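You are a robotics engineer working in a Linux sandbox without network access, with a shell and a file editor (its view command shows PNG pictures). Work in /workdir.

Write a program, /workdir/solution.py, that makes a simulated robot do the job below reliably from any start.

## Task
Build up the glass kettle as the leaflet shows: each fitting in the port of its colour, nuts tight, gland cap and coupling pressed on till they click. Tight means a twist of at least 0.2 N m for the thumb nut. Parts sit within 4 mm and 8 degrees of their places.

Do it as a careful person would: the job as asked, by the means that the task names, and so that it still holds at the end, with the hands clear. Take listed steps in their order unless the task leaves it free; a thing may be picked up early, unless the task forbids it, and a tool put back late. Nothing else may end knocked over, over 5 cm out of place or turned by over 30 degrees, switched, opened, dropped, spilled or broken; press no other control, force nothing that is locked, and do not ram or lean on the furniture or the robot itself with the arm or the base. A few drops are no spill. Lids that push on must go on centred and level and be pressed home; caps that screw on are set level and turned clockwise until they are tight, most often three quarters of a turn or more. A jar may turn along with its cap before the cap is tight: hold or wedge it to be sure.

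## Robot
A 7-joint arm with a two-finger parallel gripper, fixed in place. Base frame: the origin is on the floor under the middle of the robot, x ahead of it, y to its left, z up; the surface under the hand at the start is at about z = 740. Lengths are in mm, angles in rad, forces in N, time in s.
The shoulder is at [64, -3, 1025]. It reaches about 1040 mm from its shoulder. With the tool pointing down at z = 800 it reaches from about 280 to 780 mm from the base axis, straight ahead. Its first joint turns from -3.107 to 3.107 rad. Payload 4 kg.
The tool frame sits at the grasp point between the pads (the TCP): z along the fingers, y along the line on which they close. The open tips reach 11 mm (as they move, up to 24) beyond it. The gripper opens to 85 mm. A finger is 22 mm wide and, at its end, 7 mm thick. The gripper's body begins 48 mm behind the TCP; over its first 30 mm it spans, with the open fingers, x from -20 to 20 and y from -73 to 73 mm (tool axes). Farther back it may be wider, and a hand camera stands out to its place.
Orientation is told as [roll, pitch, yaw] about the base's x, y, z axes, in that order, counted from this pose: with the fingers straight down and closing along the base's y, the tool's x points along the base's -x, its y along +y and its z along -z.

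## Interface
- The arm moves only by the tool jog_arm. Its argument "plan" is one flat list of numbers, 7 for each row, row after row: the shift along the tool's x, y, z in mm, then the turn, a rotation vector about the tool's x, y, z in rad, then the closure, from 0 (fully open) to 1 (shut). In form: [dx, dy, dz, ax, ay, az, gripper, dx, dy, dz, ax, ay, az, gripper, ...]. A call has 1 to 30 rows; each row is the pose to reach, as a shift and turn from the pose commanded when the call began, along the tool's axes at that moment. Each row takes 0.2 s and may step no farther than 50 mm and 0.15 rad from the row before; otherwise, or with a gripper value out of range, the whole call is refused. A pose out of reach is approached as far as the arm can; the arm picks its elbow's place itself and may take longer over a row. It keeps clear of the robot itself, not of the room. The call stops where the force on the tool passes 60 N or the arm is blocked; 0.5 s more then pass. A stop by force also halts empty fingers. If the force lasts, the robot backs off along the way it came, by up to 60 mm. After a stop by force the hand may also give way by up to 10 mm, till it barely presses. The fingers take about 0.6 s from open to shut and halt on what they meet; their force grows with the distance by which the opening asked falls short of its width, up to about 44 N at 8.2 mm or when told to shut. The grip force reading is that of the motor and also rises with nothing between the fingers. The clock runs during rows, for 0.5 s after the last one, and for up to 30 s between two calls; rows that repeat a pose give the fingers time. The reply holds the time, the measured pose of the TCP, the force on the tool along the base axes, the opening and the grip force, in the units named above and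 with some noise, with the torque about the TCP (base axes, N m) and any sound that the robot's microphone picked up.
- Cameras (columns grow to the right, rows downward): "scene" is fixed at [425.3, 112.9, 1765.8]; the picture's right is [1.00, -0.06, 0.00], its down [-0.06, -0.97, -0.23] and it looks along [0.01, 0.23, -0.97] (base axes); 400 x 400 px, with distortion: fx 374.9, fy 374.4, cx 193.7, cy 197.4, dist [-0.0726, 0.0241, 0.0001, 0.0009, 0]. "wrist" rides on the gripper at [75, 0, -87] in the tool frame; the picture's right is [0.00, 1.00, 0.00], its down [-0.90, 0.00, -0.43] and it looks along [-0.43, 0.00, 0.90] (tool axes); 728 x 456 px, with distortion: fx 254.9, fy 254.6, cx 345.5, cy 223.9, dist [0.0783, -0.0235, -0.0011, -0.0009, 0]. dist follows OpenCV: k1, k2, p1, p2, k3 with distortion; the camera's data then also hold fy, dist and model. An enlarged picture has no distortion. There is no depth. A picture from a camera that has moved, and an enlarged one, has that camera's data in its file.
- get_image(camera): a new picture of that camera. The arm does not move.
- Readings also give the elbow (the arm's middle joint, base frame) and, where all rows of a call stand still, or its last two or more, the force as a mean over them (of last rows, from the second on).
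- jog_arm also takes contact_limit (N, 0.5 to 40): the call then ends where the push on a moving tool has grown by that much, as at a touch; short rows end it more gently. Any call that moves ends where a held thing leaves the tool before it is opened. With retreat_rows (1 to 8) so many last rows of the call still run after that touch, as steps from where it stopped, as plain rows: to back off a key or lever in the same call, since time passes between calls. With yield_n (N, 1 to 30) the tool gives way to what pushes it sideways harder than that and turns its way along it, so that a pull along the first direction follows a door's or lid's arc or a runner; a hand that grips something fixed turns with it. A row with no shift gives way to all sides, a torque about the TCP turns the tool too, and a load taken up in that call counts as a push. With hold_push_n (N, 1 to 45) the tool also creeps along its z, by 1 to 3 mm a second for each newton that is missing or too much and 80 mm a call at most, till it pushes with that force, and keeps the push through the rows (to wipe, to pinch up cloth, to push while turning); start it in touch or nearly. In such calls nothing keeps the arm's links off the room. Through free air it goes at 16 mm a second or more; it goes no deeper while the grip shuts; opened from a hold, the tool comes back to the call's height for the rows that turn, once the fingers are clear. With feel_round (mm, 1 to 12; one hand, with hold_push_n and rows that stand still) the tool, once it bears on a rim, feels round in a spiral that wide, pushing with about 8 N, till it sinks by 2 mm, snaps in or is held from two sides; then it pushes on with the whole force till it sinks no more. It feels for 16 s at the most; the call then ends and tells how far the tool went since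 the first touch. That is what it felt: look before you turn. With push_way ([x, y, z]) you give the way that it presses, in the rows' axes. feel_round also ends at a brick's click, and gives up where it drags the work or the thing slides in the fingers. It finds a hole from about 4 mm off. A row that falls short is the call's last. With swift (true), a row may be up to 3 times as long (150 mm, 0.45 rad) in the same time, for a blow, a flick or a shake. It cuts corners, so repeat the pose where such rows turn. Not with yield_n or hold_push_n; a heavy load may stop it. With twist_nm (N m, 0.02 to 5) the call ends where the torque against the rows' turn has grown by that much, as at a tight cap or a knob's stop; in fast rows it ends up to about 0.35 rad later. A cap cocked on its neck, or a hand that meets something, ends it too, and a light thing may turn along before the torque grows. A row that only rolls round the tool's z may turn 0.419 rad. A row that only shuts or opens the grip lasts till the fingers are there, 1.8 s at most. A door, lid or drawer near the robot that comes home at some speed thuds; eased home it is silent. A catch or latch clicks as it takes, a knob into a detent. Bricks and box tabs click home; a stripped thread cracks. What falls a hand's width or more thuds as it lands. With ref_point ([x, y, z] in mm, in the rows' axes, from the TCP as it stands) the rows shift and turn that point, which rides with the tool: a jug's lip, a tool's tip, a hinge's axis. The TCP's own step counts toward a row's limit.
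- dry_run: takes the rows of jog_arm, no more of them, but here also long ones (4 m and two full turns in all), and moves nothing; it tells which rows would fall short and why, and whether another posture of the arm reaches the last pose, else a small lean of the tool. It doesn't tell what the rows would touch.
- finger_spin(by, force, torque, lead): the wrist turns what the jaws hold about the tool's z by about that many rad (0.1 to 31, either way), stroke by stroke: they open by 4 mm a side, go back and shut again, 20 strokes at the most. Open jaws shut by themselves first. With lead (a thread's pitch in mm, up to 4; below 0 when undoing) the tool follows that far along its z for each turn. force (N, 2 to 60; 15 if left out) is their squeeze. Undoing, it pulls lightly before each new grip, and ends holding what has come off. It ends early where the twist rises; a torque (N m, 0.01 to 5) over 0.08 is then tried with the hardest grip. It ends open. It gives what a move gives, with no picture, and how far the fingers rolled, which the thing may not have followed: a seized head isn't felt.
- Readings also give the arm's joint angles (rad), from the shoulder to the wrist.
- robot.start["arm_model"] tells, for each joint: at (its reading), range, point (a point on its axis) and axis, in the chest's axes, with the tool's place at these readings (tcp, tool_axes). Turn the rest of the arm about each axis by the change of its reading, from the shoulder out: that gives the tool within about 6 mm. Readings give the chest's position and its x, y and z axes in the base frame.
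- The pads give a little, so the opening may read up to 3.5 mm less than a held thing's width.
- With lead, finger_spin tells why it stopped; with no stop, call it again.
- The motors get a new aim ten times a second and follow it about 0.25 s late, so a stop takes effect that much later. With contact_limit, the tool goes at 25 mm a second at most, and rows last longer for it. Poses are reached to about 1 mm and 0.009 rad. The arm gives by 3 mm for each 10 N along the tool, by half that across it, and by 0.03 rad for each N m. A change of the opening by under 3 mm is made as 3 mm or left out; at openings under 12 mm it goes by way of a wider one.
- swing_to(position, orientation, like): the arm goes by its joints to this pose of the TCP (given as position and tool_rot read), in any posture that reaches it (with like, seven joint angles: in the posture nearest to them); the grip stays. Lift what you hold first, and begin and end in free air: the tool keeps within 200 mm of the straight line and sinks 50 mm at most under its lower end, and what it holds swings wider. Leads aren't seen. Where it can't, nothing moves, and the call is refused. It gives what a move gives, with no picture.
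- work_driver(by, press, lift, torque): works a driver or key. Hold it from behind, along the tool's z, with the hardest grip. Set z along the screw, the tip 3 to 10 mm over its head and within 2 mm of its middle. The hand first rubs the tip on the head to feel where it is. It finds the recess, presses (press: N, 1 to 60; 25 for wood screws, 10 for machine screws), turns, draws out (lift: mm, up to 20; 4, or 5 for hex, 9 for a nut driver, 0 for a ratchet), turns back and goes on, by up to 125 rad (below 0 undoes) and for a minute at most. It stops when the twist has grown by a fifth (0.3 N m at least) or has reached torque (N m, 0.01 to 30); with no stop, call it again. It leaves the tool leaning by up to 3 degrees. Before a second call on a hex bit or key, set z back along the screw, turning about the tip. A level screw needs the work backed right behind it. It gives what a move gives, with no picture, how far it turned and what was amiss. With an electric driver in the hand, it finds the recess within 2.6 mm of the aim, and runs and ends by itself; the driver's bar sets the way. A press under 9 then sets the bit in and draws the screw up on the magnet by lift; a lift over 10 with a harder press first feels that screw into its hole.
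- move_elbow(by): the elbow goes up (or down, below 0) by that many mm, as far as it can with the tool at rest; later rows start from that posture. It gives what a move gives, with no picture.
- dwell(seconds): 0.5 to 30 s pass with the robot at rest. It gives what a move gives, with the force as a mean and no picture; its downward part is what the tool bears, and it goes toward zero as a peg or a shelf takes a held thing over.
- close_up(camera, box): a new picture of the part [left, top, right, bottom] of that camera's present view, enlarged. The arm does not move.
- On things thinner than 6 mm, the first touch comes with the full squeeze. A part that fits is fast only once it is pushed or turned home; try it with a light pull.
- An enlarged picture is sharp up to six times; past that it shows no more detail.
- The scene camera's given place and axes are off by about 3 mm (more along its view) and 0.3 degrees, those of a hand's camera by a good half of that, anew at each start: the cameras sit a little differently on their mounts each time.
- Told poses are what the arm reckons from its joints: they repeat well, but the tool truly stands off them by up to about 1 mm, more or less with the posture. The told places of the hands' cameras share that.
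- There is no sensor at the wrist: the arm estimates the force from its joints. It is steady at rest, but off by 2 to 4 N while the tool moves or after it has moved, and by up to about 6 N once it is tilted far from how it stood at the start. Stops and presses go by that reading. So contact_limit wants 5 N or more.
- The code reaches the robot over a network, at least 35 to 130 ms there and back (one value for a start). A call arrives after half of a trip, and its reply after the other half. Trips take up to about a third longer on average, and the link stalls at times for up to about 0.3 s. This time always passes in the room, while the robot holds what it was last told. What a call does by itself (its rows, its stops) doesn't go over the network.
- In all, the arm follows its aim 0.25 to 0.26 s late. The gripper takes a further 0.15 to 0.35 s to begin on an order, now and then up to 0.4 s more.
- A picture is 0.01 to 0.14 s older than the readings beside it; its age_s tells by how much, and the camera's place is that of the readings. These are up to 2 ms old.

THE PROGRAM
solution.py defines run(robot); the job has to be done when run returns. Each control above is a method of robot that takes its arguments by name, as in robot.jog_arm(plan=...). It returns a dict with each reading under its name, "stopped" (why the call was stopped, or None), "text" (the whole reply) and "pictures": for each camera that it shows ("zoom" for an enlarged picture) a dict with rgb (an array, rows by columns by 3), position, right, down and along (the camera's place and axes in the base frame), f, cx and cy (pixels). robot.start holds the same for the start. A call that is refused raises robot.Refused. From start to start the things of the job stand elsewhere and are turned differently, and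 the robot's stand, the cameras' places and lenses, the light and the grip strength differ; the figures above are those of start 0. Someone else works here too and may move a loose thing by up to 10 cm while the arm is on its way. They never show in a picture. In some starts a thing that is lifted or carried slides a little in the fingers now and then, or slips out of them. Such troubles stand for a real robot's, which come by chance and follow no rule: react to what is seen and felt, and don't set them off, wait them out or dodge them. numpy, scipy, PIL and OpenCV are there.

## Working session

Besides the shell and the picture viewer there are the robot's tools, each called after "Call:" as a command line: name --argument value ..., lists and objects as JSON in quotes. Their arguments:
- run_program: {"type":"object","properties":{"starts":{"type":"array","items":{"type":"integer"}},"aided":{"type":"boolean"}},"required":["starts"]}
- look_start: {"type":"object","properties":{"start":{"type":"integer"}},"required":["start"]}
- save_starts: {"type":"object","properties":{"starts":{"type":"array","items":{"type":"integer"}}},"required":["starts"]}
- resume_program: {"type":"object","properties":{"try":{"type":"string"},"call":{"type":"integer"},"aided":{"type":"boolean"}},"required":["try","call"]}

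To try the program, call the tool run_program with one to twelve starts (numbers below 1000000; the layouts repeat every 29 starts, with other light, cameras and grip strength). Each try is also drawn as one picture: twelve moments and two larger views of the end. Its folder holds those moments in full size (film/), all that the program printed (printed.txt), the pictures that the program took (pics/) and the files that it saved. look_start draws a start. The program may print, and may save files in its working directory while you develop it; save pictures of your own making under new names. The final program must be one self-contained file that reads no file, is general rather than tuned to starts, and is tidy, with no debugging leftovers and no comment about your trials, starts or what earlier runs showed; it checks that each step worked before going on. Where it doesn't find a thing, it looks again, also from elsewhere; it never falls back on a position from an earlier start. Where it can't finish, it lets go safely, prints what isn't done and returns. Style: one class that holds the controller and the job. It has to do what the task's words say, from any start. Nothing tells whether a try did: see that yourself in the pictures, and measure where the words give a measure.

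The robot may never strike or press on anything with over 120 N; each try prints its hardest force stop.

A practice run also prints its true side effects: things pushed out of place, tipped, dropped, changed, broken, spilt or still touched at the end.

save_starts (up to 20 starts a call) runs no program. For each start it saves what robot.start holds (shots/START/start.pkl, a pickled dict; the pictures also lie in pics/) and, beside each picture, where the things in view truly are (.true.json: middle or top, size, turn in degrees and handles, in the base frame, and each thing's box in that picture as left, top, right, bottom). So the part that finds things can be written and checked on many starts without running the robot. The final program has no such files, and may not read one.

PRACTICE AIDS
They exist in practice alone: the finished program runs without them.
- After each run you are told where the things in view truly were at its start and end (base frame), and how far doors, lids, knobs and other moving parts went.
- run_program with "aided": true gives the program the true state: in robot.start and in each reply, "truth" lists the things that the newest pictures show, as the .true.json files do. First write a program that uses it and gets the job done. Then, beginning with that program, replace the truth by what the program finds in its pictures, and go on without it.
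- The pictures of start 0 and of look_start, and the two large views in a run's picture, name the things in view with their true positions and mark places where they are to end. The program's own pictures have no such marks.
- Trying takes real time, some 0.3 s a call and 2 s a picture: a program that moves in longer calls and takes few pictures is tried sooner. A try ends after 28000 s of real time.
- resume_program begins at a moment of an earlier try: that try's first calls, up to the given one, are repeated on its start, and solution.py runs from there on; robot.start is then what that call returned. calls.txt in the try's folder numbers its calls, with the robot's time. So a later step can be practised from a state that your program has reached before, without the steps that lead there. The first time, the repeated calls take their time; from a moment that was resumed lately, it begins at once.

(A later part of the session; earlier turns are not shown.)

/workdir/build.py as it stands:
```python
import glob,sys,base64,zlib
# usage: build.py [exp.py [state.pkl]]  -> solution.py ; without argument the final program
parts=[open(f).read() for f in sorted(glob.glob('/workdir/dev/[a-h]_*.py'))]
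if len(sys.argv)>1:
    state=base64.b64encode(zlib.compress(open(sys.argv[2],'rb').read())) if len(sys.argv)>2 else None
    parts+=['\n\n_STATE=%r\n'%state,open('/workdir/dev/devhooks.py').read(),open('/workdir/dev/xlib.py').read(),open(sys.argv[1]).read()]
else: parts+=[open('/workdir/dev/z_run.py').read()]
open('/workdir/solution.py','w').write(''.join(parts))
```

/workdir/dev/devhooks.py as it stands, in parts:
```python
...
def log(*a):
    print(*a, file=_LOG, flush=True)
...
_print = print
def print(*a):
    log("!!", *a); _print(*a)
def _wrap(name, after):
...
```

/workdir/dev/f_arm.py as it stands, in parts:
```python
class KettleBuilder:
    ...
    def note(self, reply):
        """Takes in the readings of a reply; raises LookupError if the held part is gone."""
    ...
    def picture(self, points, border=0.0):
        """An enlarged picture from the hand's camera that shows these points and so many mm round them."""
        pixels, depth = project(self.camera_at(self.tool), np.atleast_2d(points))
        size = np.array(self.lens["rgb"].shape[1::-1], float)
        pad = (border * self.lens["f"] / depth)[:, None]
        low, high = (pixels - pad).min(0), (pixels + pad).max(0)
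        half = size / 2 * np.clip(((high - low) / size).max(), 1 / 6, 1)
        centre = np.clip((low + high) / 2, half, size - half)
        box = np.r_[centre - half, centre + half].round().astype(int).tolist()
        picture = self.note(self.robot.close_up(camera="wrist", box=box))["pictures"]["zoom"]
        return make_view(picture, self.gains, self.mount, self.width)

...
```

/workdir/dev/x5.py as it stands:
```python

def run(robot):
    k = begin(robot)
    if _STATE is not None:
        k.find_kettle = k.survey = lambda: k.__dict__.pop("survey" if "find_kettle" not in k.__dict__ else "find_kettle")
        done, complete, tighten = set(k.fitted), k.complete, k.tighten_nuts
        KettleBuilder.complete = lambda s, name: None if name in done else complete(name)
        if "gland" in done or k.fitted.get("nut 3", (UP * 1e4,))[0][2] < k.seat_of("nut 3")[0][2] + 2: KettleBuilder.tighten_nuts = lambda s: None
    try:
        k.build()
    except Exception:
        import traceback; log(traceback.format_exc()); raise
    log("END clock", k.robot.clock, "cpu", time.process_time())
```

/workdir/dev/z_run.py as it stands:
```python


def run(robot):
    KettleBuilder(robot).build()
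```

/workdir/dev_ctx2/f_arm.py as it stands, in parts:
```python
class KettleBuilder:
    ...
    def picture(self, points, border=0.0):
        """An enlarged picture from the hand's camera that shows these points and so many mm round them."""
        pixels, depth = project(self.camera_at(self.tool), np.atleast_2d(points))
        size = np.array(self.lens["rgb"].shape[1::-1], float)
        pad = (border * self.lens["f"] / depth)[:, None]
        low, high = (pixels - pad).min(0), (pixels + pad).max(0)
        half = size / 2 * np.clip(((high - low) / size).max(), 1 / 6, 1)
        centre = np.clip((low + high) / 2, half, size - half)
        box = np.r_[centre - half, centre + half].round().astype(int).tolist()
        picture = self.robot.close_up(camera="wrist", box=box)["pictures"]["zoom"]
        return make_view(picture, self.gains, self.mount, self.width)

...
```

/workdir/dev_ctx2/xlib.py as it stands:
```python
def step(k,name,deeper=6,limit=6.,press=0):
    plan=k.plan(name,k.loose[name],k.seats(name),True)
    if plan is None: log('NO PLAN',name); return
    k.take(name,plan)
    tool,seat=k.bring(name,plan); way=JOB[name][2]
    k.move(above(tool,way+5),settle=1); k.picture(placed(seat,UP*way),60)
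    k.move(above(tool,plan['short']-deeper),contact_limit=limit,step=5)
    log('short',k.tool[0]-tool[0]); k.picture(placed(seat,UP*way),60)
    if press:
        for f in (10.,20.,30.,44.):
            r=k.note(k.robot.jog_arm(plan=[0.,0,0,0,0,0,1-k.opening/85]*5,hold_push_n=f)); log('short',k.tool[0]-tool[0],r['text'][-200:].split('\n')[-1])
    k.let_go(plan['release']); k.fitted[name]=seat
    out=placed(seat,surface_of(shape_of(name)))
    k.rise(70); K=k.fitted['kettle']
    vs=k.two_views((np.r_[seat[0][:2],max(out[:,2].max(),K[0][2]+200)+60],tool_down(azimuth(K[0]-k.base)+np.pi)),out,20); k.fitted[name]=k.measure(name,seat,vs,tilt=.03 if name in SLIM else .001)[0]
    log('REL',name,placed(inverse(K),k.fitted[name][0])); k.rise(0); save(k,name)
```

Call:
run_program --starts '[0]'

```text
start 0: the program crashed; ended at 1 s after 1 calls; force stops 0; side effects: none; picture: runs/019_start0/film.png
truly, at the start (base frame, mm): paddle stirrer middle [551.0, 563.0, 755.0], turned 75.0 degrees; seal ring middle [414.0, 166.0, 746.0], turned -135.0 degrees; head plate middle [232.0, 379.0, 762.0], turned 129.0 degrees; stirrer gland middle [234.0, 561.0, 817.0], turned -45.0 degrees; thermometer pocket middle [321.0, 484.0, 749.0], turned 158.0 degrees; stem thermometer middle [352.0, 291.0, 750.0], turned -25.0 degrees; dropping funnel middle [671.0, 237.0, 757.0], turned -165.0 degrees; funnel stopper middle [496.0, 98.0, 779.0], turned -45.0 degrees; coil condenser middle [595.0, 101.0, 803.0], turned -172.0 degrees; vacuum nozzle middle [581.0, 183.0, 788.0], turned -45.0 degrees; gland cap middle [376.0, 631.0, 747.0], turned -59.0 degrees; stirrer coupling middle [561.0, 363.0, 751.0], turned -20.0 degrees; thumb nut middle [538.0, 275.0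, 748.0], turned 6.0 degrees; thumb nut middle [621.0, 389.0, 748.0], turned -8.0 degrees; thumb nut middle [404.0, 545.0, 748.0], turned 23.0 degrees; glass kettle middle [444.0, 409.0, 810.0], turned -45.0 degrees
truly, at the end (base frame, mm): paddle stirrer middle [551.0, 563.0, 755.0], turned 75.0 degrees; seal ring middle [414.0, 166.0, 746.0], turned -135.0 degrees; head plate middle [232.0, 379.0, 762.0], turned 129.0 degrees; stirrer gland middle [234.0, 561.0, 817.0], turned -45.0 degrees; thermometer pocket middle [321.0, 484.0, 749.0], turned 158.0 degrees; stem thermometer middle [352.0, 291.0, 750.0], turned -25.0 degrees; dropping funnel middle [671.0, 237.0, 757.0], turned -165.0 degrees; funnel stopper middle [496.0, 98.0, 779.0], turned -45.0 degrees; coil condenser middle [595.0, 101.0, 803.0], turned -172.0 degrees; vacuum nozzle middle [581.0, 183.0, 788.0], turned -45.0 degrees; gland cap middle [376.0, 631.0, 747.0], turned -59.0 degrees; stirrer coupling middle [561.0, 363.0, 751.0], turned -20.0 degrees; thumb nut middle [538.0, 275.0, 748.0], turned 6.0 degrees; thumb nut middle [621.0, 389.0, 748.0], turned -8.0 degrees; thumb nut middle [404.0, 545.0, 748.0], turned 23.0 degrees; glass kettle middle [444.0, 409.0, 810.0], turned -45.0 degrees
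", line 1182, in calibrate
    self.travel(over)
    ~~~~~~~~~~~^^^^^^
  File "solution.py", line 1081, in travel
    self.move(first)
    ~~~~~~~~~^^^^^^^
  File "solution.py", line 1016, in move
    return self.follow([tool], **options)
           ~~~~~~~~~~~^^^^^^^^^^^^^^^^^^^
  File "solution.py", line 1010, in follow
    reply = self.jog([(*shift, *turn_of(rotation)) for shift, rotation in shifts], **options)
  File "solution.py", line 950, in jog
    reply = self.note(self.robot.jog_arm(plan=[float(x) for row in rows for x in (*row, closure)], **options))
                      ~~~~~~~~~~~~~~~~~~^^^^^^^^^^^^^^^^^^^^^^^^^^^^^^^^^^^^^^^^^^^^^^^^^^^^^^^^^^^^^^^^^^^^^
  File "solution.py", line 1725, in call
    log("  #%d t%.0f r%.0f" % (s.n, s.clock, time.time() - _T0), name[:5], len(kw.get("plan", [])) // 7, opts or "", "p", r.get("position"), r.get("tool_rot"), "f", r.get("contact_force"), "tz", r.get("ft_torque")[2], "w", r.get("width"), r.get("grasp_force"), "q3 %.1f" % r["joint angles"][2], (r["stopped"] or "").replace("the force on the tool changed by as much as was asked; the commanded pose now lies on the row's line, as far along as the tool got", "TOUCH"), extra or "")
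    ~~~^^^^^^^^^^^^^^^^^^^^^^^^^^^^^^^^^^^^^^^^^^^^^^^^^^^^^^^^^^^^^^^^^^^^^^^^^^^^^^^^^^^^^^^^^^^^^^^^^^^^^^^^^^^^^^^^^^^^^^^^^^^^^^^^^^^^^^^^^^^^^^^^^^^^^^^^^^^^^^^^^^^^^^^^^^^^^^^^^^^^^^^^^^^^^^^^^^^^^^^^^^^^^^^^^^^^^^^^^^^^^^^^^^^^^^^^^^^^^^^^^^^^^^^^^^^^^^^^^^^^^^^^^^^^^^^^^^^^^^^^^^^^^^^^^^^^^^^^^^^^^^^^^^^^^^^^^^^^^^^^^^^^^^^^^^^^^^^^^^^^^^^^^^^^^^^^^^^^^^^^^^^^^^^^^^^^^^^^^^^^^^^^^^^^^^^^^^^^^^^^^^^^^^^^^^^^^^^^^^^^^^^^^^^^^^^^^^^^^^^^^^^^^^^^^^^^^^^^^^^^^^^^^^^^^^^^^
  File "solution.py", line 1708, in log
    print(*a, file=_LOG, flush=True)
    ~~~~~^^^^^^^^^^^^^^^^^^^^^^^^^^^
TypeError: print() got an unexpected keyword argument 'file'

During handling of the above exception, another exception occurred:

Traceback (most recent call last):
  File "solution.py", line 1794, in run
    import traceback; log(traceback.format_exc()); raise
                      ~~~^^^^^^^^^^^^^^^^^^^^^^^^
  File "solution.py", line 1708, in log
    print(*a, file=_LOG, flush=True)
    ~~~~~^^^^^^^^^^^^^^^^^^^^^^^^^^^
TypeError: print() got an unexpected keyword argument 'file'
```

```bash
cd /workdir && sed -i 's/    print(\*a, file=_LOG, flush=True)/    _LOG.write(" ".join(map(str, a)) + "\\n"); _LOG.flush()/' dev/devhooks.py && python3 build.py dev/x5.py
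```

```text
(no output)
```

Call:
run_program --starts '[0]'

```text
start 0: the program ran to its end; ended at 15 s after 7 calls; force stops 0; side effects: none; picture: runs/020_start0/film.png
truly, at the start (base frame, mm): paddle stirrer middle [551.0, 563.0, 755.0], turned 75.0 degrees; seal ring middle [414.0, 166.0, 746.0], turned -135.0 degrees; head plate middle [232.0, 379.0, 762.0], turned 129.0 degrees; stirrer gland middle [234.0, 561.0, 817.0], turned -45.0 degrees; thermometer pocket middle [321.0, 484.0, 749.0], turned 158.0 degrees; stem thermometer middle [352.0, 291.0, 750.0], turned -25.0 degrees; dropping funnel middle [671.0, 237.0, 757.0], turned -165.0 degrees; funnel stopper middle [496.0, 98.0, 779.0], turned -45.0 degrees; coil condenser middle [595.0, 101.0, 803.0], turned -172.0 degrees; vacuum nozzle middle [581.0, 183.0, 788.0], turned -45.0 degrees; gland cap middle [376.0, 631.0, 747.0], turned -59.0 degrees; stirrer coupling middle [561.0, 363.0, 751.0], turned -20.0 degrees; thumb nut middle [538.0, 275.0, 748.0], turned 6.0 degrees; thumb nut middle [621.0, 389.0, 748.0], turned -8.0 degrees; thumb nut middle [404.0, 545.0, 748.0], turned 23.0 degrees; glass kettle middle [444.0, 409.0, 810.0], turned -45.0 degrees
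truly, at the end (base frame, mm): paddle stirrer middle [551.0, 563.0, 755.0], turned 75.0 degrees; seal ring middle [414.0, 166.0, 746.0], turned -135.0 degrees; head plate middle [232.0, 379.0, 762.0], turned 129.0 degrees; stirrer gland middle [234.0, 561.0, 817.0], turned -45.0 degrees; thermometer pocket middle [321.0, 484.0, 749.0], turned 158.0 degrees; stem thermometer middle [352.0, 291.0, 750.0], turned -25.0 degrees; dropping funnel middle [671.0, 237.0, 757.0], turned -165.0 degrees; funnel stopper middle [496.0, 98.0, 779.0], turned -45.0 degrees; coil condenser middle [595.0, 101.0, 803.0], turned -172.0 degrees; vacuum nozzle middle [581.0, 183.0, 788.0], turned -45.0 degrees; gland cap middle [376.0, 631.0, 747.0], turned -59.0 degrees; stirrer coupling middle [561.0, 363.0, 751.0], turned -20.0 degrees; thumb nut middle [538.0, 275.0, 748.0], turned 6.0 degrees; thumb nut middle [621.0, 389.0, 748.0], turned -8.0 degrees; thumb nut middle [404.0, 545.0, 748.0], turned 23.0 degrees; glass kettle middle [444.0, 409.0, 810.0], turned -45.0 degrees
Stopped: 'position'. Not fitted: ring, stirrer, plate, nut 1, nut 2, nut 3, gland, cap, coupling, pocket, thermometer, funnel, stopper, condenser, nozzle.
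```

```bash
cd /workdir && python3 - <<'E'
import re
p='dev/f_arm.py'; s=open(p).read()
s=s.replace('picture = self.note(self.robot.close_up(camera="wrist", box=box))["pictures"]["zoom"]','picture = self.robot.close_up(camera="wrist", box=box)["pictures"]["zoom"]')
open(p,'w').write(s)
p='dev/devhooks.py'; s=open(p).read()
s=s.replace('''    log("!!", *a); _print(*a)''','''    import sys, traceback
    log("!!", *a); _print(*a)
    if sys.exc_info()[0] not in (None, LookupError, RuntimeError): log(traceback.format_exc())''')
open(p,'w').write(s)
E
python3 build.py dev/x5.py; cat runs/020_start0/log.txt; cat runs/020_start0/calls.txt
```

```text
  #1 t1 r1 jog_a 1  p [313.7, 347.0, 1063.6] [0.0, 0.0, 0.0] f [0.0, 0.3, -0.1] tz 0.0 w 85.2 0.1 q3 -0.0  
  #2 t8 r6 swing 0  p [444.3, 403.7, 1039.7] [-0.002, -0.001, -2.326] f [-0.4, -0.4, -0.3] tz 0.01 w 85.2 0.0 q3 0.0  
  #3 t9 r7 jog_a 2  p [444.0, 403.7, 1040.8] [-0.002, -0.002, -2.335] f [-0.9, 0.2, 0.0] tz 0.0 w 85.2 0.1 q3 0.0  
  #4 pic [186, 74, 506, 274]
!! Stopped: 'position'. Not fitted: ring, stirrer, plate, nut 1, nut 2, nut 3, gland, cap, coupling, pocket, thermometer, funnel, stopper, condenser, nozzle.
  #5 t10 r8 jog_a 1  p [444.0, 403.6, 1040.6] [-0.002, -0.002, -2.335] f [-0.8, 0.2, 0.0] tz 0.0 w 85.2 0.1 q3 0.0  
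  #6 t12 r9 jog_a 1 {'contact_limit': 15.0} p [443.3, 404.0, 1080.4] [-0.002, -0.002, -2.335] f [-0.7, 0.7, 0.7] tz -0.01 w 85.2 0.1 q3 0.0  
  #7 t15 r11 jog_a 2 {'contact_limit': 15.0} p [443.3, 403.7, 1140.2] [-0.002, -0.002, -2.335] f [-1.0, 0.3, -0.5] tz -0.17 w 85.2 0.1 q3 0.0  
END clock 15.1 cpu 0.511384734
1 0.9 s jog_arm
2 8.1 s swing_to
3 9.1 s jog_arm
4 9.1 s close_up
5 10.0 s jog_arm
6 12.2 s jog_arm
7 15.1 s jog_arm
```

Call:
run_program --starts '[0]'

```text
start 0: the program ran to its end; ended at 826 s after 448 calls; force stops 0; side effects: none; picture: runs/021_start0/film.png
truly, at the start (base frame, mm): paddle stirrer middle [551.0, 563.0, 755.0], turned 75.0 degrees; seal ring middle [414.0, 166.0, 746.0], turned -135.0 degrees; head plate middle [232.0, 379.0, 762.0], turned 129.0 degrees; stirrer gland middle [234.0, 561.0, 817.0], turned -45.0 degrees; thermometer pocket middle [321.0, 484.0, 749.0], turned 158.0 degrees; stem thermometer middle [352.0, 291.0, 750.0], turned -25.0 degrees; dropping funnel middle [671.0, 237.0, 757.0], turned -165.0 degrees; funnel stopper middle [496.0, 98.0, 779.0], turned -45.0 degrees; coil condenser middle [595.0, 101.0, 803.0], turned -172.0 degrees; vacuum nozzle middle [581.0, 183.0, 788.0], turned -45.0 degrees; gland cap middle [376.0, 631.0, 747.0], turned -59.0 degrees; stirrer coupling middle [561.0, 363.0, 751.0], turned -20.0 degrees; thumb nut middle [538.0, 275.0, 748.0], turned 6.0 degrees; thumb nut middle [621.0, 389.0, 748.0], turned -8.0 degrees; thumb nut middle [404.0, 545.0, 748.0], turned 23.0 degrees; glass kettle middle [444.0, 409.0, 810.0], turned -45.0 degrees
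truly, at the end (base frame, mm): paddle stirrer middle [443.0, 409.0, 856.0], turned 45.0 degrees; seal ring middle [443.0, 409.0, 846.0], turned 15.0 degrees; head plate middle [452.0, 417.0, 874.0], turned -46.0 degrees; stirrer gland middle [234.0, 561.0, 817.0], turned -45.0 degrees; thermometer pocket middle [321.0, 484.0, 749.0], turned 158.0 degrees; stem thermometer middle [352.0, 291.0, 750.0], turned -25.0 degrees; dropping funnel middle [671.0, 237.0, 757.0], turned -165.0 degrees; funnel stopper middle [496.0, 98.0, 779.0], turned -45.0 degrees; coil condenser middle [595.0, 101.0, 803.0], turned -172.0 degrees; vacuum nozzle middle [581.0, 183.0, 788.0], turned -45.0 degrees; gland cap middle [376.0, 631.0, 747.0], turned -59.0 degrees; stirrer coupling middle [561.0, 363.0, 751.0], turned -20.0 degrees; thumb nut middle [462.0, 339.0, 871.0], turned -5.0 degrees; thumb nut middle [374.0, 428.0, 871.0], turned -6.0 degrees; thumb nut middle [495.0, 459.0, 870.0], turned -64.0 degrees; glass kettle middle [444.0, 409.0, 810.0], turned -45.0 degrees
Stopped: the nut 3 doesn't come tight. Not fitted: gland, cap, coupling, pocket, thermometer, funnel, stopper, condenser, nozzle.
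```

```bash
cd /workdir; W=200 ./L 021 | grep -E "PLAN|MEAS|HELD|INSERT|CHECK|SCREW|PRESS|IDENT|!!|Trace|END|SURVEY|KETTLE|state"; sort -k4 -n /tmp/mem.log | tail -2
```

```text
KETTLE [444.   409.02 740.  ] [  0.05  -0.02 -44.85] [ 2.12  1.46  0.92  0.92  0.98 -2.55]
IDENT cpu 21 {'plate': ([241,386,761],0),'ring': ([414,166,746],0),'coupling': ([560,363,750],0),'stopper': ([496,98,779],0),'nozzle': ([581,183,789],0),'nut 1': ([404,546,748],0),'nut 2': ([621,389,7
SURVEY cpu 26 19083 483
== state 71 survey
PLAN ring cost 0.93 on [13.46 50.23 26.45] lean 0 pickz -1.00 open 38 rel 38 short 0 cpu 0.2
MEASURE 77 ring d [-0.19  0.46  0.28] tilt 0.4 rel [ 149.65 -193.81    0.03] tiltabs 0.2 support 0.89 like 0.86
HELD 87 ring [ 0.06 -0.56  0.  ] [-0.15 -0.21 -0.06] support 0.82 cpu 0.1
MEASURE 89 kettle d [-0.29 -0.12  0.04] tilt 0.0 rel [-0.12 -0.28  0.04] tiltabs 0.0 support 0.68 like 0.36
INSERT ring True [-0.01  0.49  2.4 ]
MEASURE 104 ring d [-0.09 -0.21 -0.19] tilt 0.1 rel [ 0.09 -0.22 99.81] tiltabs 0.1 support 0.95 like 0.84
CHECK ring -0.19
== state 104 ring
PLAN stirrer cost 4.03 on [ -8.52  18.65 104.71] lean 75 pickz -0.79 open 32 rel 24 short 0 cpu 6.8
MEASURE 110 stirrer d [-1.46 -1.06  2.15] tilt 0.3 rel [-113.41  145.56   30.58] tiltabs 97.8 support 0.62 like 0.52
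HELD 120 stirrer [-1.18  0.09 -0.74] [-0.   -0.12  0.01] support 0.55 cpu 0.0
MEASURE 122 kettle d [ 0.71 -0.27  0.14] tilt 0.0 rel [0.69 0.31 0.14] tiltabs 0.0 support 0.58 like -0.01
INSERT stirrer True [ 1.15  0.86 -1.92]
MEASURE 137 shaft d [12.59  8.59 -1.06] tilt 0.0 rel [  2.87  14.97 189.92] tiltabs 0.0 support 0.63 like 0.26
CHECK stirrer -1.06
== state 137 stirrer
PLAN plate cost 0.94 on [ 0.    0.   52.48] lean 0 pickz -1.00 open 49 rel 49 short 0 cpu 0.9
MEASURE 143 plate d [-0.35  0.09  0.33] tilt 0.1 rel [-128.01 -160.06   -0.18] tiltabs 0.1 support 0.75 like 0.54
HELD 153 plate [-0.59  0.02 -0.2 ] [-0.01 -0.1   0.04] support 0.65 cpu 0.1
MEASURE 155 kettle d [-0.24  0.38  0.46] tilt 0.0 rel [-0.44  0.09  0.46] tiltabs 0.0 support 0.60 like 0.24
INSERT plate True [ 0.09 -0.06  0.  ]
MEASURE 170 plate d [0.42 0.4  0.23] tilt 0.2 rel [  0.01   0.58 112.23] tiltabs 0.3 support 0.58 like 0.25
MEASURE 170 shaft d [ 0.05  7.34 -0.38] tilt 0.0 rel [ -2.27  20.24 189.9 ] tiltabs 5.3 support 0.28 like 0.19
CHECK plate 0.23
== state 170 plate
PLAN nut 1 cost 0.85 on [ 0.    0.   28.57] lean 0 pickz -1.00 open 47 rel 47 short 0 cpu 0.4
MEASURE 174 nut 1 d [ 0.06 -0.38  0.72] tilt 0.0 rel [-124.75   68.09   -0.12] tiltabs 0.0 support 0.89 like 0.78
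HELD 182 nut 1 [ 0.06 -0.33  0.06] [-0.    0.01 -0.  ] support 0.71 cpu 0.0
MEASURE 184 stud d [0.17 0.04 0.  ] tilt 0.0 rel [  0.09  72.15 122.  ] tiltabs 0.0 support 0.82 like 0.51
INSERT nut 1 True [0.06 0.08 7.53]
MEASURE 195 nut 1 d [ 0.2  -0.21 -0.02] tilt 0.0 rel [  0.29  72.   129.48] tiltabs 0.1 support 0.89 like 0.66
CHECK nut 1 -0.02
== state 195 nut 1
PLAN nut 2 cost 0.67 on [ 0.    0.   26.07] lean 0 pickz -1.00 open 47 rel 47 short 0 cpu 0.5
MEASURE 201 nut 2 d [-0.54 -0.48  0.7 ] tilt 0.0 rel [139.89 110.28   0.24] tiltabs 0.0 support 0.89 like 0.96
HELD 211 nut 2 [-0.08  0.25 -0.05] [0.   0.04 0.  ] support 0.94 cpu 0.1
MEASURE 213 stud d [ 0.05  0.66 -0.01] tilt 0.0 rel [-62.78 -35.5  121.99] tiltabs 0.0 support 0.84 like 0.59
INSERT nut 2 True [-0.3   0.91  7.79]
MEASURE 226 nut 2 d [-0.16  0.85  0.19] tilt 0.0 rel [-63.07 -35.5  129.68] tiltabs 0.1 support 0.87 like 0.72
CHECK nut 2 0.19
== state 226 nut 2
PLAN nut 3 cost 0.77 on [ 0.    0.   28.57] lean 0 pickz -1.00 open 47 rel 47 short 0 cpu 0.5
MEASURE 232 nut 3 d [-0.6   0.17  1.45] tilt 0.0 rel [160.33 -28.62   0.51] tiltabs 0.0 support 0.85 like 0.93
HELD 242 nut 3 [0.5  0.29 0.37] [0. 0. 0.] support 0.65 cpu 0.1
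MEASURE 244 stud d [-0.67  0.31 -0.01] tilt 0.0 rel [ 61.66 -36.25 121.99] tiltabs 0.0 support 0.80 like 0.72
INSERT nut 3 True [-0.49  0.49  7.54]
MEASURE 257 nut 3 d [-1.1  -0.16 -0.64] tilt 0.0 rel [ 61.68 -36.88 128.86] tiltabs 0.1 support 0.88 like 0.75
CHECK nut 3 -0.64
== state 257 nut 3
SCREW nut 1 (34.59262023934175,) False
SCREW nut 2 (35.61361652138936,) True
SCREW nut 3 (31.46026558310362,) True
SCREW nut 1 (20.0,) True
SCREW nut 2 (20.0,) False
SCREW nut 2 (8.0,0.22) True
SCREW nut 3 (20.0,) False
SCREW nut 3 (8.0,0.22) False
!! Stopped: the nut 3 doesn't come tight. Not fitted: gland,cap,coupling,pocket,thermometer,funnel,stopper,condenser,nozzle.
END clock 826.1 cpu 45.334821802
17:08:44 Mem:            3984         795        3106          13         303        3189 0.15 0.21 0.19 2/133 4347
17:08:24 Mem:            3984         796        3106          13         302        3188 0.21 0.22 0.20 2/133 4341
```

```bash
cd /workdir && W=170 ./L 021 | grep -E "twist|SCREW" | cut -c1-200
```

```text
  #265 t431 j 11 {'twist_nm': 0.3} p [495.3,459.7,898.4] [-0.003,-0.005,1.958] f [-2.1,0.9,0.6] tz -0.09 w 25.6 41.4 q3 1.0  
  #270 t442 j 11 {'twist_nm': 0.3} p [495.1,459.6,897.8] [-0.002,0.004,1.53] f [1.1,0.9,-0.2] tz 0.07 w 25.6 40.4 q3 0.9  
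  #275 t454 j 11 {'twist_nm': 0.3} p [495.1,458.8,896.3] [-0.002,-0.005,1.569] f [0.5,-0.9,0.7] tz -0.07 w 26.0 43.7 q3 1.0  
  #280 t465 j 11 {'twist_nm': 0.3} p [495.3,459.6,895.2] [0.002,0.0,1.538] f [-0.1,-0.3,0.3] tz 0.14 w 25.2 41.7 q3 1.0  
  #285 t477 j 11 {'twist_nm': 0.3} p [494.8,459.8,894.8] [-0.002,-0.002,1.53] f [2.1,1.0,-0.1] tz 0.05 w 26.0 41.6 q3 1.0  
  #290 t489 j 11 {'twist_nm': 0.3} p [495.0,460.0,893.2] [-0.003,-0.004,1.543] f [-1.1,-0.4,-0.2] tz -0.03 w 25.6 43.8 q3 0.9  
  #295 t500 j 11 {'twist_nm': 0.3} p [495.1,459.6,893.5] [0.0,0.0,1.566] f [-0.6,0.1,0.3] tz 0.03 w 25.2 42.2 q3 0.9  
  #300 t512 j 11 {'twist_nm': 0.3} p [495.0,459.2,892.8] [0.0,-0.002,1.567] f [3.0,3.0,1.7] tz 0.01 w 26.0 41.6 q3 1.0  
  #305 t525 j 7 {'twist_nm': 0.3} p [496.0,459.5,894.1] [-0.007,0.0,2.937] f [1.5,-1.3,1.9] tz 0.02 w 25.6 42.9 q3 1.0  
SCREW nut 1 (34.59262023934175,) False
  #315 t544 j 11 {'twist_nm': 0.3} p [374.8,427.2,898.5] [-0.004,0.0,2.084] f [0.9,-2.9,-0.5] tz 0.12 w 26.0 44.0 q3 1.2  
  #320 t556 j 11 {'twist_nm': 0.3} p [374.4,428.4,897.5] [-0.002,-0.005,1.466] f [2.4,-0.3,1.6] tz 0.1 w 25.2 42.3 q3 1.2  
  #325 t566 j 11 {'twist_nm': 0.3} p [374.2,428.2,895.9] [0.002,0.002,1.449] f [-0.1,-1.4,-0.1] tz 0.14 w 25.6 40.8 q3 1.2  
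  #330 t579 j 11 {'twist_nm': 0.3} p [374.4,428.4,895.8] [-0.002,-0.002,1.852] f [-1.0,0.4,0.3] tz 0.26 w 26.0 43.5 q3 0.9 stopped in row 11: the torque grew by the amoun
SCREW nut 2 (35.61361652138936,) True
  #340 t602 j 11 {'twist_nm': 0.3} p [461.8,340.0,897.8] [-0.002,-0.008,1.848] f [-3.1,0.6,-0.8] tz 0.05 w 25.6 42.6 q3 1.1  
  #345 t613 j 11 {'twist_nm': 0.3} p [461.7,339.8,897.3] [-0.004,0.0,2.36] f [0.8,1.8,0.3] tz 0.16 w 26.0 41.6 q3 0.5 stopped in row 9: the torque grew by the amount aske
SCREW nut 3 (31.46026558310362,) True
  #355 t633 j 11 {'twist_nm': 0.3} p [495.1,459.6,891.6] [0.0,0.002,1.946] f [1.8,-0.3,-0.4] tz 0.22 w 25.2 41.9 q3 1.0  
  #360 t640 j 11 {'twist_nm': 0.3} p [495.1,459.8,891.5] [-0.002,0.0,-0.97] f [-0.8,1.5,0.3] tz -0.05 w 25.2 39.7 q3 -0.9 stopped in row 2: the torque grew by the amount 
SCREW nut 1 (20.0,) True
  #370 t658 j 11 {'twist_nm': 0.3} p [374.4,427.8,895.8] [-0.002,0.0,2.084] f [2.1,-0.6,0.1] tz 0.03 w 26.0 41.4 q3 1.2  
  #375 t671 j 11 {'twist_nm': 0.3} p [373.8,428.0,894.5] [0.0,-0.002,1.452] f [-0.7,-0.4,0.2] tz 0.17 w 25.2 41.2 q3 1.1  
  #380 t682 j 11 {'twist_nm': 0.3} p [374.1,428.1,894.2] [-0.002,-0.002,1.471] f [0.8,0.1,0.9] tz -0.09 w 26.0 41.3 q3 1.3  
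  #385 t693 j 11 {'twist_nm': 0.3} p [374.2,427.9,892.4] [0.0,-0.004,1.382] f [-0.5,-1.0,0.4] tz -0.05 w 25.2 41.6 q3 1.2  
  #390 t704 j 11 {'twist_nm': 0.3} p [374.0,427.7,891.9] [-0.002,0.005,1.441] f [1.3,-2.5,0.3] tz 0.11 w 25.6 40.8 q3 1.2  
SCREW nut 2 (20.0,) False
  #400 t725 j 11 {'twist_nm': 0.22} p [374.2,429.2,891.6] [-0.002,0.007,-1.604] f [-0.4,1.0,0.7] tz -0.19 w 26.0 44.1 q3 -0.4 stopped in row 5: the torque grew by the amo
SCREW nut 2 (8.0,0.22) True
  #408 t740 j 11 {'twist_nm': 0.3} p [462.1,339.0,896.1] [-0.004,0.002,1.949] f [1.8,0.8,0.4] tz 0.18 w 26.0 43.9 q3 1.1  
  #413 t751 j 11 {'twist_nm': 0.3} p [462.0,340.3,894.7] [0.0,-0.002,1.221] f [0.0,3.8,1.0] tz 0.07 w 25.6 42.8 q3 1.2  
  #418 t762 j 11 {'twist_nm': 0.3} p [461.4,339.2,893.7] [-0.002,0.0,1.183] f [0.7,-1.5,0.1] tz -0.01 w 25.6 43.8 q3 1.2  
  #423 t774 j 11 {'twist_nm': 0.3} p [461.3,339.1,893.3] [-0.002,-0.001,1.168] f [-0.5,-0.7,1.2] tz 0.01 w 25.2 42.2 q3 1.2  
  #428 t784 j 11 {'twist_nm': 0.3} p [461.6,339.2,892.6] [0.0,0.002,1.15] f [-1.0,-2.7,0.6] tz 0.05 w 26.0 42.1 q3 1.3  
SCREW nut 3 (20.0,) False
  #438 t807 j 11 {'twist_nm': 0.22} p [462.1,337.9,891.4] [-0.003,-0.002,1.829] f [0.7,-2.4,0.4] tz 0.0 w 26.0 43.8 q3 1.2  
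  #443 t817 j 11 {'twist_nm': 0.22} p [461.5,338.9,891.0] [0.003,-0.004,1.201] f [-0.1,-2.6,1.2] tz 0.22 w 25.2 41.6 q3 1.1  
SCREW nut 3 (8.0,0.22) False
```

```bash
cd /workdir && grep -h -i "finge" runs/01[1-8]*/log.txt | cut -c1-700 | head -20; tail -3 runs/021_start0/log.txt | cut -c1-200; ls -la --time-style=full-iso runs/021_start0 | sort -k7 | sed -n '1,4p;$p'; ls runs/021_start0 | grep -v pkl
```

```text
  #181 t336 r286 finge 0 {'by': 6.3, 'lead': 1.25, 'torque': 0.35, 'force': 25.0} p [495.5, 460.5, 894.2] [0.005, 0.003, 1.292] f [-1.0, -0.4, 0.5] tz 0.04 w 38.0 0.2 q3 0.3  {'fingers rolled': 6.301, 'strokes': 3}
fingers rolled: 6.301
  #183 t369 r346 finge 0 {'by': 6.3, 'lead': 1.25, 'torque': 0.35, 'force': 25.0} p [495.3, 460.3, 893.3] [0.002, -0.004, 1.278] f [-0.7, -0.3, 1.0] tz -0.17 w 38.0 0.1 q3 0.4  {'fingers rolled': 6.301, 'strokes': 3}
fingers rolled: 6.301
  #185 t430 r330 finge 0 {'by': 31.0, 'lead': 1.25, 'torque': 0.35, 'force': 25.0} p [495.1, 460.2, 889.9] [-0.005, -0.012, 0.92] f [-1.4, 0.4, -0.3] tz -0.07 w 38.0 0.0 q3 0.5  {'fingers rolled': 12.915, 'strokes': 5}
fingers rolled: 12.915
  #447 t823 r1302 jog_a 1 {'contact_limit': 15.0} p [461.6, 339.5, 967.1] [0.003, -0.005, 1.21] f [-0.4, 0.8, 0.9] tz 0.09 w 44.5 0.1 q3 1.1  
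  #448 t826 r1304 jog_a 2 {'contact_limit': 15.0} p [461.4, 339.8, 1026.5] [0.003, -0.004, 1.21] f [-0.6, 0.5, -0.5] tz -0.06 w 44.5 0.2 q3 1.2  
END clock 826.1 cpu 45.334821802
total 21456
-rw-r--r--  1 agent agent    8881 1970-01-01 00:00:00.000000000 +0000 calls.txt
-rw-r--r--  1 agent agent 1347760 1970-01-01 00:00:00.000000000 +0000 film.png
drwxr-xr-x 34 agent agent    4096 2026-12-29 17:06:23.196956162 +0000 ..
drwxr-xr-x  4 agent agent    4096 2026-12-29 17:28:32.213004736 +0000 .
calls.txt
film
film.png
log.txt
pics
printed.txt
solution.py
```

```bash
cd /workdir && W=220 ./L 021 | sed -n '/state 257/,/#312/p'
```

```text
== state 257 nut 3
  #258 t418 j 1  p [462.6,338.8,999.1] [0.005,-0.005,-2.435] f [-1.0,1.1,0.2] tz -0.1 w 36.0 0.0 q3 -0.0  
  #259 t420 swing 0  p [494.6,460.4,998.5] [-0.002,-0.007,-2.332] f [-0.3,0.5,0.2] tz -0.01 w 36.0 0.0 q3 0.0  
  #260 t421 j 3  p [495.8,459.2,929.7] [0.0,0.007,-2.323] f [-0.6,0.1,0.4] tz 0.02 w 36.0 0.0 q3 -0.0  
  #261 t423 j 7 {'contact_limit': 7.0} p [495.0,459.9,898.8] [0.004,0.004,-2.33] f [-0.2,0.6,0.3] tz 0.03 w 36.0 0.0 q3 -0.0  
  #262 t425 j 6  p [494.5,460.2,898.7] [-0.004,-0.004,-0.325] f [-0.8,0.2,0.5] tz 0.14 w 36.0 0.1 q3 -1.0  
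  #263 t426 j 1  p [494.9,459.7,898.8] [-0.002,-0.003,-0.328] f [-1.3,0.1,0.3] tz 0.14 w 36.0 0.0 q3 -1.0  
  #264 t427 j 1  p [494.9,460.0,899.1] [0.009,0.0,-0.327] f [-0.3,2.2,0.9] tz 0.1 w 25.6 41.5 q3 -1.0  
  #265 t431 j 11 {'twist_nm': 0.3} p [495.3,459.7,898.4] [-0.003,-0.005,1.958] f [-2.1,0.9,0.6] tz -0.09 w 25.6 41.4 q3 1.0  
  #266 t432 j 1  p [495.3,459.7,898.5] [-0.003,-0.006,1.957] f [-1.8,1.3,0.6] tz -0.12 w 36.4 0.1 q3 1.0  
  #267 t436 j 9  p [495.5,459.5,898.1] [0.005,0.004,-0.744] f [-0.8,0.8,0.2] tz 0.05 w 36.4 0.1 q3 -0.9  
  #268 t437 j 1  p [494.8,459.8,898.1] [-0.002,-0.002,-0.743] f [-0.4,0.6,0.4] tz 0.07 w 36.4 0.2 q3 -0.9  
  #269 t438 j 1  p [494.7,460.1,898.3] [0.0,-0.002,-0.743] f [0.8,1.4,0.0] tz 0.09 w 25.6 40.9 q3 -0.9  
  #270 t442 j 11 {'twist_nm': 0.3} p [495.1,459.6,897.8] [-0.002,0.004,1.53] f [1.1,0.9,-0.2] tz 0.07 w 25.6 40.4 q3 0.9  
  #271 t443 j 1  p [494.7,460.0,897.8] [-0.002,0.003,1.537] f [-1.7,0.0,0.1] tz 0.09 w 36.8 0.0 q3 0.9  
  #272 t447 j 11  p [495.5,459.5,898.0] [-0.006,-0.002,-0.71] f [-1.2,0.1,-0.5] tz 0.1 w 36.8 0.1 q3 -1.0  
  #273 t448 j 1  p [493.9,459.8,897.8] [0.0,0.004,-0.714] f [-1.7,0.2,0.3] tz 0.08 w 36.8 0.1 q3 -1.0  
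  #274 t450 j 1  p [494.4,460.3,897.2] [0.004,0.003,-0.714] f [0.6,2.1,0.0] tz 0.09 w 26.0 43.2 q3 -1.0  
  #275 t454 j 11 {'twist_nm': 0.3} p [495.1,458.8,896.3] [-0.002,-0.005,1.569] f [0.5,-0.9,0.7] tz -0.07 w 26.0 43.7 q3 1.0  
  #276 t455 j 1  p [494.1,460.0,896.4] [-0.002,-0.005,1.572] f [-1.0,-0.4,0.6] tz 0.0 w 35.6 0.0 q3 1.0  
  #277 t459 j 10  p [493.9,459.7,896.9] [0.005,0.002,-0.738] f [-1.1,0.0,1.2] tz 0.04 w 35.6 0.0 q3 -1.0  
  #278 t459 j 1  p [495.1,460.3,895.9] [-0.004,-0.002,-0.742] f [-1.0,0.7,0.9] tz 0.08 w 35.6 0.0 q3 -1.0  
  #279 t461 j 1  p [495.0,460.1,896.0] [-0.004,-0.003,-0.742] f [-1.4,-0.4,0.0] tz 0.11 w 25.2 41.6 q3 -1.0  
  #280 t465 j 11 {'twist_nm': 0.3} p [495.3,459.6,895.2] [0.002,0.0,1.538] f [-0.1,-0.3,0.3] tz 0.14 w 25.2 41.7 q3 1.0  
  #281 t466 j 1  p [495.2,460.0,895.5] [0.0,0.0,1.539] f [-0.2,0.7,0.5] tz 0.13 w 36.4 0.0 q3 1.0  
  #282 t470 j 10  p [495.3,459.9,895.6] [0.0,-0.004,-0.739] f [-1.9,0.5,0.1] tz -0.09 w 36.4 0.0 q3 -1.0  
  #283 t470 j 1  p [495.2,460.0,896.1] [-0.006,0.002,-0.745] f [-0.7,0.3,1.0] tz -0.09 w 36.4 0.1 q3 -1.0  
  #284 t472 j 1  p [495.1,459.9,895.6] [-0.007,0.003,-0.745] f [-0.1,-0.6,0.2] tz -0.01 w 26.0 41.5 q3 -1.0  
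  #285 t477 j 11 {'twist_nm': 0.3} p [494.8,459.8,894.8] [-0.002,-0.002,1.53] f [2.1,1.0,-0.1] tz 0.05 w 26.0 41.6 q3 1.0  
  #286 t478 j 1  p [494.2,460.1,894.8] [0.007,-0.002,1.539] f [-0.6,0.3,0.6] tz 0.02 w 35.6 0.1 q3 1.0  
  #287 t483 j 11  p [494.9,459.6,895.6] [-0.002,0.002,-0.735] f [-1.0,1.2,1.2] tz 0.01 w 35.6 0.0 q3 -0.9  
  #288 t483 j 1  p [494.9,459.4,893.9] [-0.004,0.002,-0.74] f [-1.3,0.7,1.0] tz 0.05 w 35.6 0.0 q3 -0.9  
  #289 t485 j 1  p [495.2,459.8,894.0] [-0.002,0.002,-0.74] f [0.6,3.0,0.4] tz 0.04 w 26.0 43.8 q3 -0.9  
  #290 t489 j 11 {'twist_nm': 0.3} p [495.0,460.0,893.2] [-0.003,-0.004,1.543] f [-1.1,-0.4,-0.2] tz -0.03 w 25.6 43.8 q3 0.9  
  #291 t490 j 1  p [494.6,460.5,893.8] [-0.003,-0.004,1.545] f [-0.8,1.8,0.6] tz 0.05 w 35.6 0.1 q3 0.9  
  #292 t494 j 11  p [494.8,460.1,893.7] [0.002,-0.002,-0.712] f [-0.4,0.1,0.0] tz 0.03 w 35.6 0.1 q3 -0.9  
  #293 t495 j 1  p [493.9,459.7,894.1] [-0.005,0.005,-0.714] f [-1.1,0.6,0.2] tz -0.01 w 35.6 0.1 q3 -0.9  
  #294 t496 j 1  p [495.0,460.0,894.6] [-0.002,0.005,-0.716] f [1.3,3.0,0.5] tz 0.03 w 25.2 42.0 q3 -0.9  
  #295 t500 j 11 {'twist_nm': 0.3} p [495.1,459.6,893.5] [0.0,0.0,1.566] f [-0.6,0.1,0.3] tz 0.03 w 25.2 42.2 q3 0.9  
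  #296 t501 j 1  p [495.0,459.7,893.5] [0.0,0.0,1.567] f [-1.7,1.5,0.1] tz 0.05 w 36.4 0.1 q3 0.9  
  #297 t505 j 11  p [495.2,459.6,893.7] [-0.002,0.002,-0.709] f [-0.7,0.1,1.5] tz -0.05 w 36.4 0.1 q3 -0.9  
  #298 t506 j 1  p [494.3,459.5,893.5] [-0.002,0.002,-0.712] f [-0.5,0.3,0.3] tz -0.03 w 36.4 0.0 q3 -0.9  
  #299 t507 j 1  p [494.6,460.2,893.5] [0.0,0.002,-0.712] f [1.2,2.3,0.5] tz -0.04 w 26.0 41.8 q3 -0.9  
  #300 t512 j 11 {'twist_nm': 0.3} p [495.0,459.2,892.8] [0.0,-0.002,1.567] f [3.0,3.0,1.7] tz 0.01 w 26.0 41.6 q3 1.0  
  #301 t514 j 1  p [494.6,460.0,892.2] [0.0,-0.002,1.574] f [-1.1,0.6,-0.3] tz 0.02 w 35.6 0.1 q3 1.0  
  #302 t518 j 10  p [494.8,459.1,891.7] [0.002,-0.002,-0.745] f [-0.8,-0.1,-0.2] tz -0.08 w 35.6 0.0 q3 -0.9  
  #303 t519 j 1  p [494.6,460.6,893.7] [-0.004,0.005,-0.747] f [-0.4,0.1,0.3] tz -0.06 w 35.6 0.1 q3 -0.9  
  #304 t521 j 1  p [494.3,460.8,894.7] [-0.004,0.005,-0.747] f [-1.2,0.0,1.8] tz -0.08 w 25.6 42.6 q3 -0.9  
  #305 t525 j 7 {'twist_nm': 0.3} p [496.0,459.5,894.1] [-0.007,0.0,2.937] f [1.5,-1.3,1.9] tz 0.02 w 25.6 42.9 q3 1.0  
  #306 t526 j 1  p [494.8,460.5,892.4] [0.002,-0.007,2.946] f [-1.2,0.8,0.5] tz -0.06 w 36.4 0.0 q3 1.0  
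  #307 t527 j 3  p [494.9,459.6,928.3] [0.002,-0.007,2.946] f [-1.2,0.5,-0.7] tz 0.01 w 36.4 0.1 q3 1.0  
SCREW nut 1 (34.59262023934175,) False
  #308 t529 j 3  p [494.2,461.2,1033.0] [0.0,-0.002,2.944] f [-1.4,0.9,0.7] tz -0.02 w 36.4 0.0 q3 1.0  
  #309 t533 swing 0  p [374.1,428.7,1033.0] [0.002,-0.002,-2.206] f [-1.0,0.3,-0.6] tz 0.01 w 36.4 0.1 q3 -0.0  
  #310 t535 j 4  p [374.3,427.9,929.3] [-0.002,0.002,-2.206] f [-0.7,1.1,1.5] tz 0.14 w 36.4 0.0 q3 -0.0  
  #311 t537 j 7 {'contact_limit': 7.0} p [374.6,428.3,898.9] [-0.002,0.002,-2.198] f [-1.3,0.4,0.5] tz 0.08 w 36.4 0.2 q3 -0.0  
  #312 t539 j 6  p [374.9,428.0,899.2] [0.0,-0.002,-0.194] f [-0.7,0.8,-0.2] tz 0.17 w 36.4 0.1 q3 -1.4  
```

```bash
cd /workdir && grep -l "finge 0" runs/01*/log.txt; for f in $(grep -l "finge 0" runs/01*/log.txt); do echo == $f; grep -n -A28 "finge 0" $f | cut -c1-330 | tail -60; done | head -130
```

```text
runs/014_start0/log.txt
runs/015_start0/log.txt
== runs/014_start0/log.txt
69:  #181 t336 r286 finge 0 {'by': 6.3, 'lead': 1.25, 'torque': 0.35, 'force': 25.0} p [495.5, 460.5, 894.2] [0.005, 0.003, 1.292] f [-1.0, -0.4, 0.5] tz 0.04 w 38.0 0.2 q3 0.3  {'fingers rolled': 6.301, 'strokes': 3}
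70-clock: 335.9
71-position: [495.5, 460.5, 894.2]
72-tool_rot: [0.005, 0.003, 1.292]
73-contact_force: [-1.0, -0.4, 0.5]
74-mean force: [-0.99, -0.36, 0.42]
75-ft_torque: [-0.05, -0.15, 0.04]
76-width: 38.0
77-grasp_force: 0.2
78-joint angles: [0.932, 0.915, 0.312, 0.929, -0.255, 1.337, -2.525]
79-elbow: [264.0, 264.9, 1280.0]
80-chest position: [0.1, 0.1, 1025.0]
81-chest axes: [[1.0, 0.0, 0.0], [0.0, 1.0, 0.0], [0.0, 0.0, 1.0]]
82-fingers rolled: 6.301
83-strokes: 3
84-short [0.15 0.92 5.93]
85-  #182 pic [215, 190, 476, 353]
86:  #183 t369 r346 finge 0 {'by': 6.3, 'lead': 1.25, 'torque': 0.35, 'force': 25.0} p [495.3, 460.3, 893.3] [0.002, -0.004, 1.278] f [-0.7, -0.3, 1.0] tz -0.17 w 38.0 0.1 q3 0.4  {'fingers rolled': 6.301, 'strokes': 3}
87-clock: 368.8
88-position: [495.3, 460.3, 893.3]
89-tool_rot: [0.002, -0.004, 1.278]
90-contact_force: [-0.7, -0.3, 1.0]
91-mean force: [-0.63, -0.27, 0.92]
92-ft_torque: [0.11, -0.22, -0.17]
93-width: 38.0
94-grasp_force: 0.1
95-joint angles: [0.955, 0.911, 0.361, 0.948, -0.297, 1.325, -2.517]
96-elbow: [258.1, 268.9, 1281.0]
97-chest position: [0.1, 0.1, 1025.0]
98-chest axes: [[1.0, 0.0, 0.0], [0.0, 1.0, 0.0], [0.0, 0.0, 1.0]]
99-fingers rolled: 6.301
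100-strokes: 3
101-short [-0.05  0.72  5.03]
102-  #184 pic [214, 190, 477, 355]
== runs/015_start0/log.txt
1:  #185 t430 r330 finge 0 {'by': 31.0, 'lead': 1.25, 'torque': 0.35, 'force': 25.0} p [495.1, 460.2, 889.9] [-0.005, -0.012, 0.92] f [-1.4, 0.4, -0.3] tz -0.07 w 38.0 0.0 q3 0.5  {'fingers rolled': 12.915, 'strokes': 5}
2- 0.483, 0.977, -0.389, 1.312, -2.824]
3-elbow: [243.8, 281.1, 1278.2]
4-chest position: [0.1, 0.1, 1025.0]
5-chest axes: [[1.0, 0.0, 0.0], [0.0, 1.0, 0.0], [0.0, 0.0, 1.0]]
6-fingers rolled: 12.915
7-strokes: 5
8-  #186 t431 r331 jog_a 1  p [495.7, 459.6, 929.7] [-0.005, -0.012, 0.92] f [-0.6, 1.1, 0.5] tz -0.12 w 40.8 0.1 q3 0.5  
9-  #187 t433 r333 jog_a 6  p [551.3, 417.4, 979.4] [-0.004, -0.007, 0.92] f [-0.6, 0.0, -0.3] tz -0.05 w 40.8 0.1 q3 0.5  
10-  #188 pic [368, 161, 501, 245]
11-  #189 t435 r335 jog_a 4  p [495.7, 460.1, 939.9] [-0.007, -0.012, 0.92] f [-1.5, -0.1, 0.0] tz 0.0 w 40.8 0.1 q3 0.5  
12-  #190 pic [267, 173, 428, 274]
13-MEASURE nut 1 d [0.13 0.52 1.66] tilt 0.0 at [494.86 460.36 863.72] axis [ -0.12   0.04 100.  ] support 0.88 cpu 0.1
14-  #191 t436 r336 jog_a 1  p [495.7, 460.1, 939.9] [-0.007, -0.012, 0.92] f [-1.4, 0.0, 0.1] tz 0.0 w 40.8 0.2 q3 0.5  
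15-== state 191 nut1
16-PLAN nut 2 {'cost': np.float64(0.73), 'on': array([ 0. ,  0. , 28.6]), 'width': np.float64(24.8), 'opening': np.float64(46.8), 'lean': np.float64(0.0), 'end': array([374.3, 427.4, 890.6]), 'short': np.int64(0), 'release': np.float64(46.8)} cpu 0.3
17-  #192 t437 r338 jog_a 1  p [495.6, 459.3, 973.4] [-0.007, -0.012, 0.92] f [-0.4, 0.7, -0.2] tz 0.05 w 46.8 0.0 q3 0.5  
18-  #193 t444 r342 swing 0  p [611.8, 319.5, 973.5] [0.005, 0.0, 2.998] f [-1.2, -0.4, 0.4] tz -0.01 w 46.8 0.1 q3 0.0  
19-  #194 t446 r343 jog_a 4  p [610.9, 320.1, 868.1] [0.005, 0.0, 2.998] f [-0.7, 0.2, 0.9] tz 0.12 w 46.8 0.1 q3 0.0  
20-  #195 pic [201, 161, 323, 237]
21-  #196 t447 r345 jog_a 4  p [621.2, 389.0, 828.0] [0.002, 0.009, 3.004] f [-1.4, 0.7, 0.5] tz 0.06 w 46.8 0.0 q3 0.0  
22-  #197 pic [281, 180, 410, 260]
23-MEASURE nut 2 d [ 0.08 -0.35 -0.07] tilt 0.9 at [621.27 388.47 739.48] axis [-1.8   0.7  99.98] support 0.93 cpu 0.1
24-  #198 t449 r346 jog_a 1  p [620.6, 388.4, 803.0] [0.004, 0.016, 3.003] f [-1.9, -0.2, -0.6] tz 0.03 w 46.8 0.1 q3 0.0  
25-  #199 t451 r348 jog_a 1 {'contact_limit': 8.0} p [620.3, 389.4, 768.3] [0.004, 0.016, 2.995] f [-1.9, 1.0, 1.5] tz 0.09 w 46.8 0.0 q3 0.0  
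26-  #200 t452 r349 jog_a 1  p [620.4, 389.3, 768.6] [0.004, 0.016, 2.995] f [-1.9, 1.2, 1.5] tz 0.08 w 26.0 39.3 q3 0.0  
27-  #201 t453 r351 jog_a 4  p [620.9, 389.0, 798.9] [0.004, 0.016, 2.995] f [-0.4, 0.3, -0.1] tz 0.03 w 26.0 39.4 q3 0.0  
28-  #202 t455 r354 jog_a 5  p [603.3, 376.9, 1008.5] [0.005, 0.014, 2.995] f [0.0, 0.8, -0.8] tz 0.08 w 26.0 39.4 q3 0.0  
29-  #203 t462 r362 swing 0  p [324.5, 377.6, 1009.4] [0.005, 0.0, -0.784] f [-0.3, 0.4, -0.3] tz 0.01 w 26.0 39.1 q3 -0.0  
```

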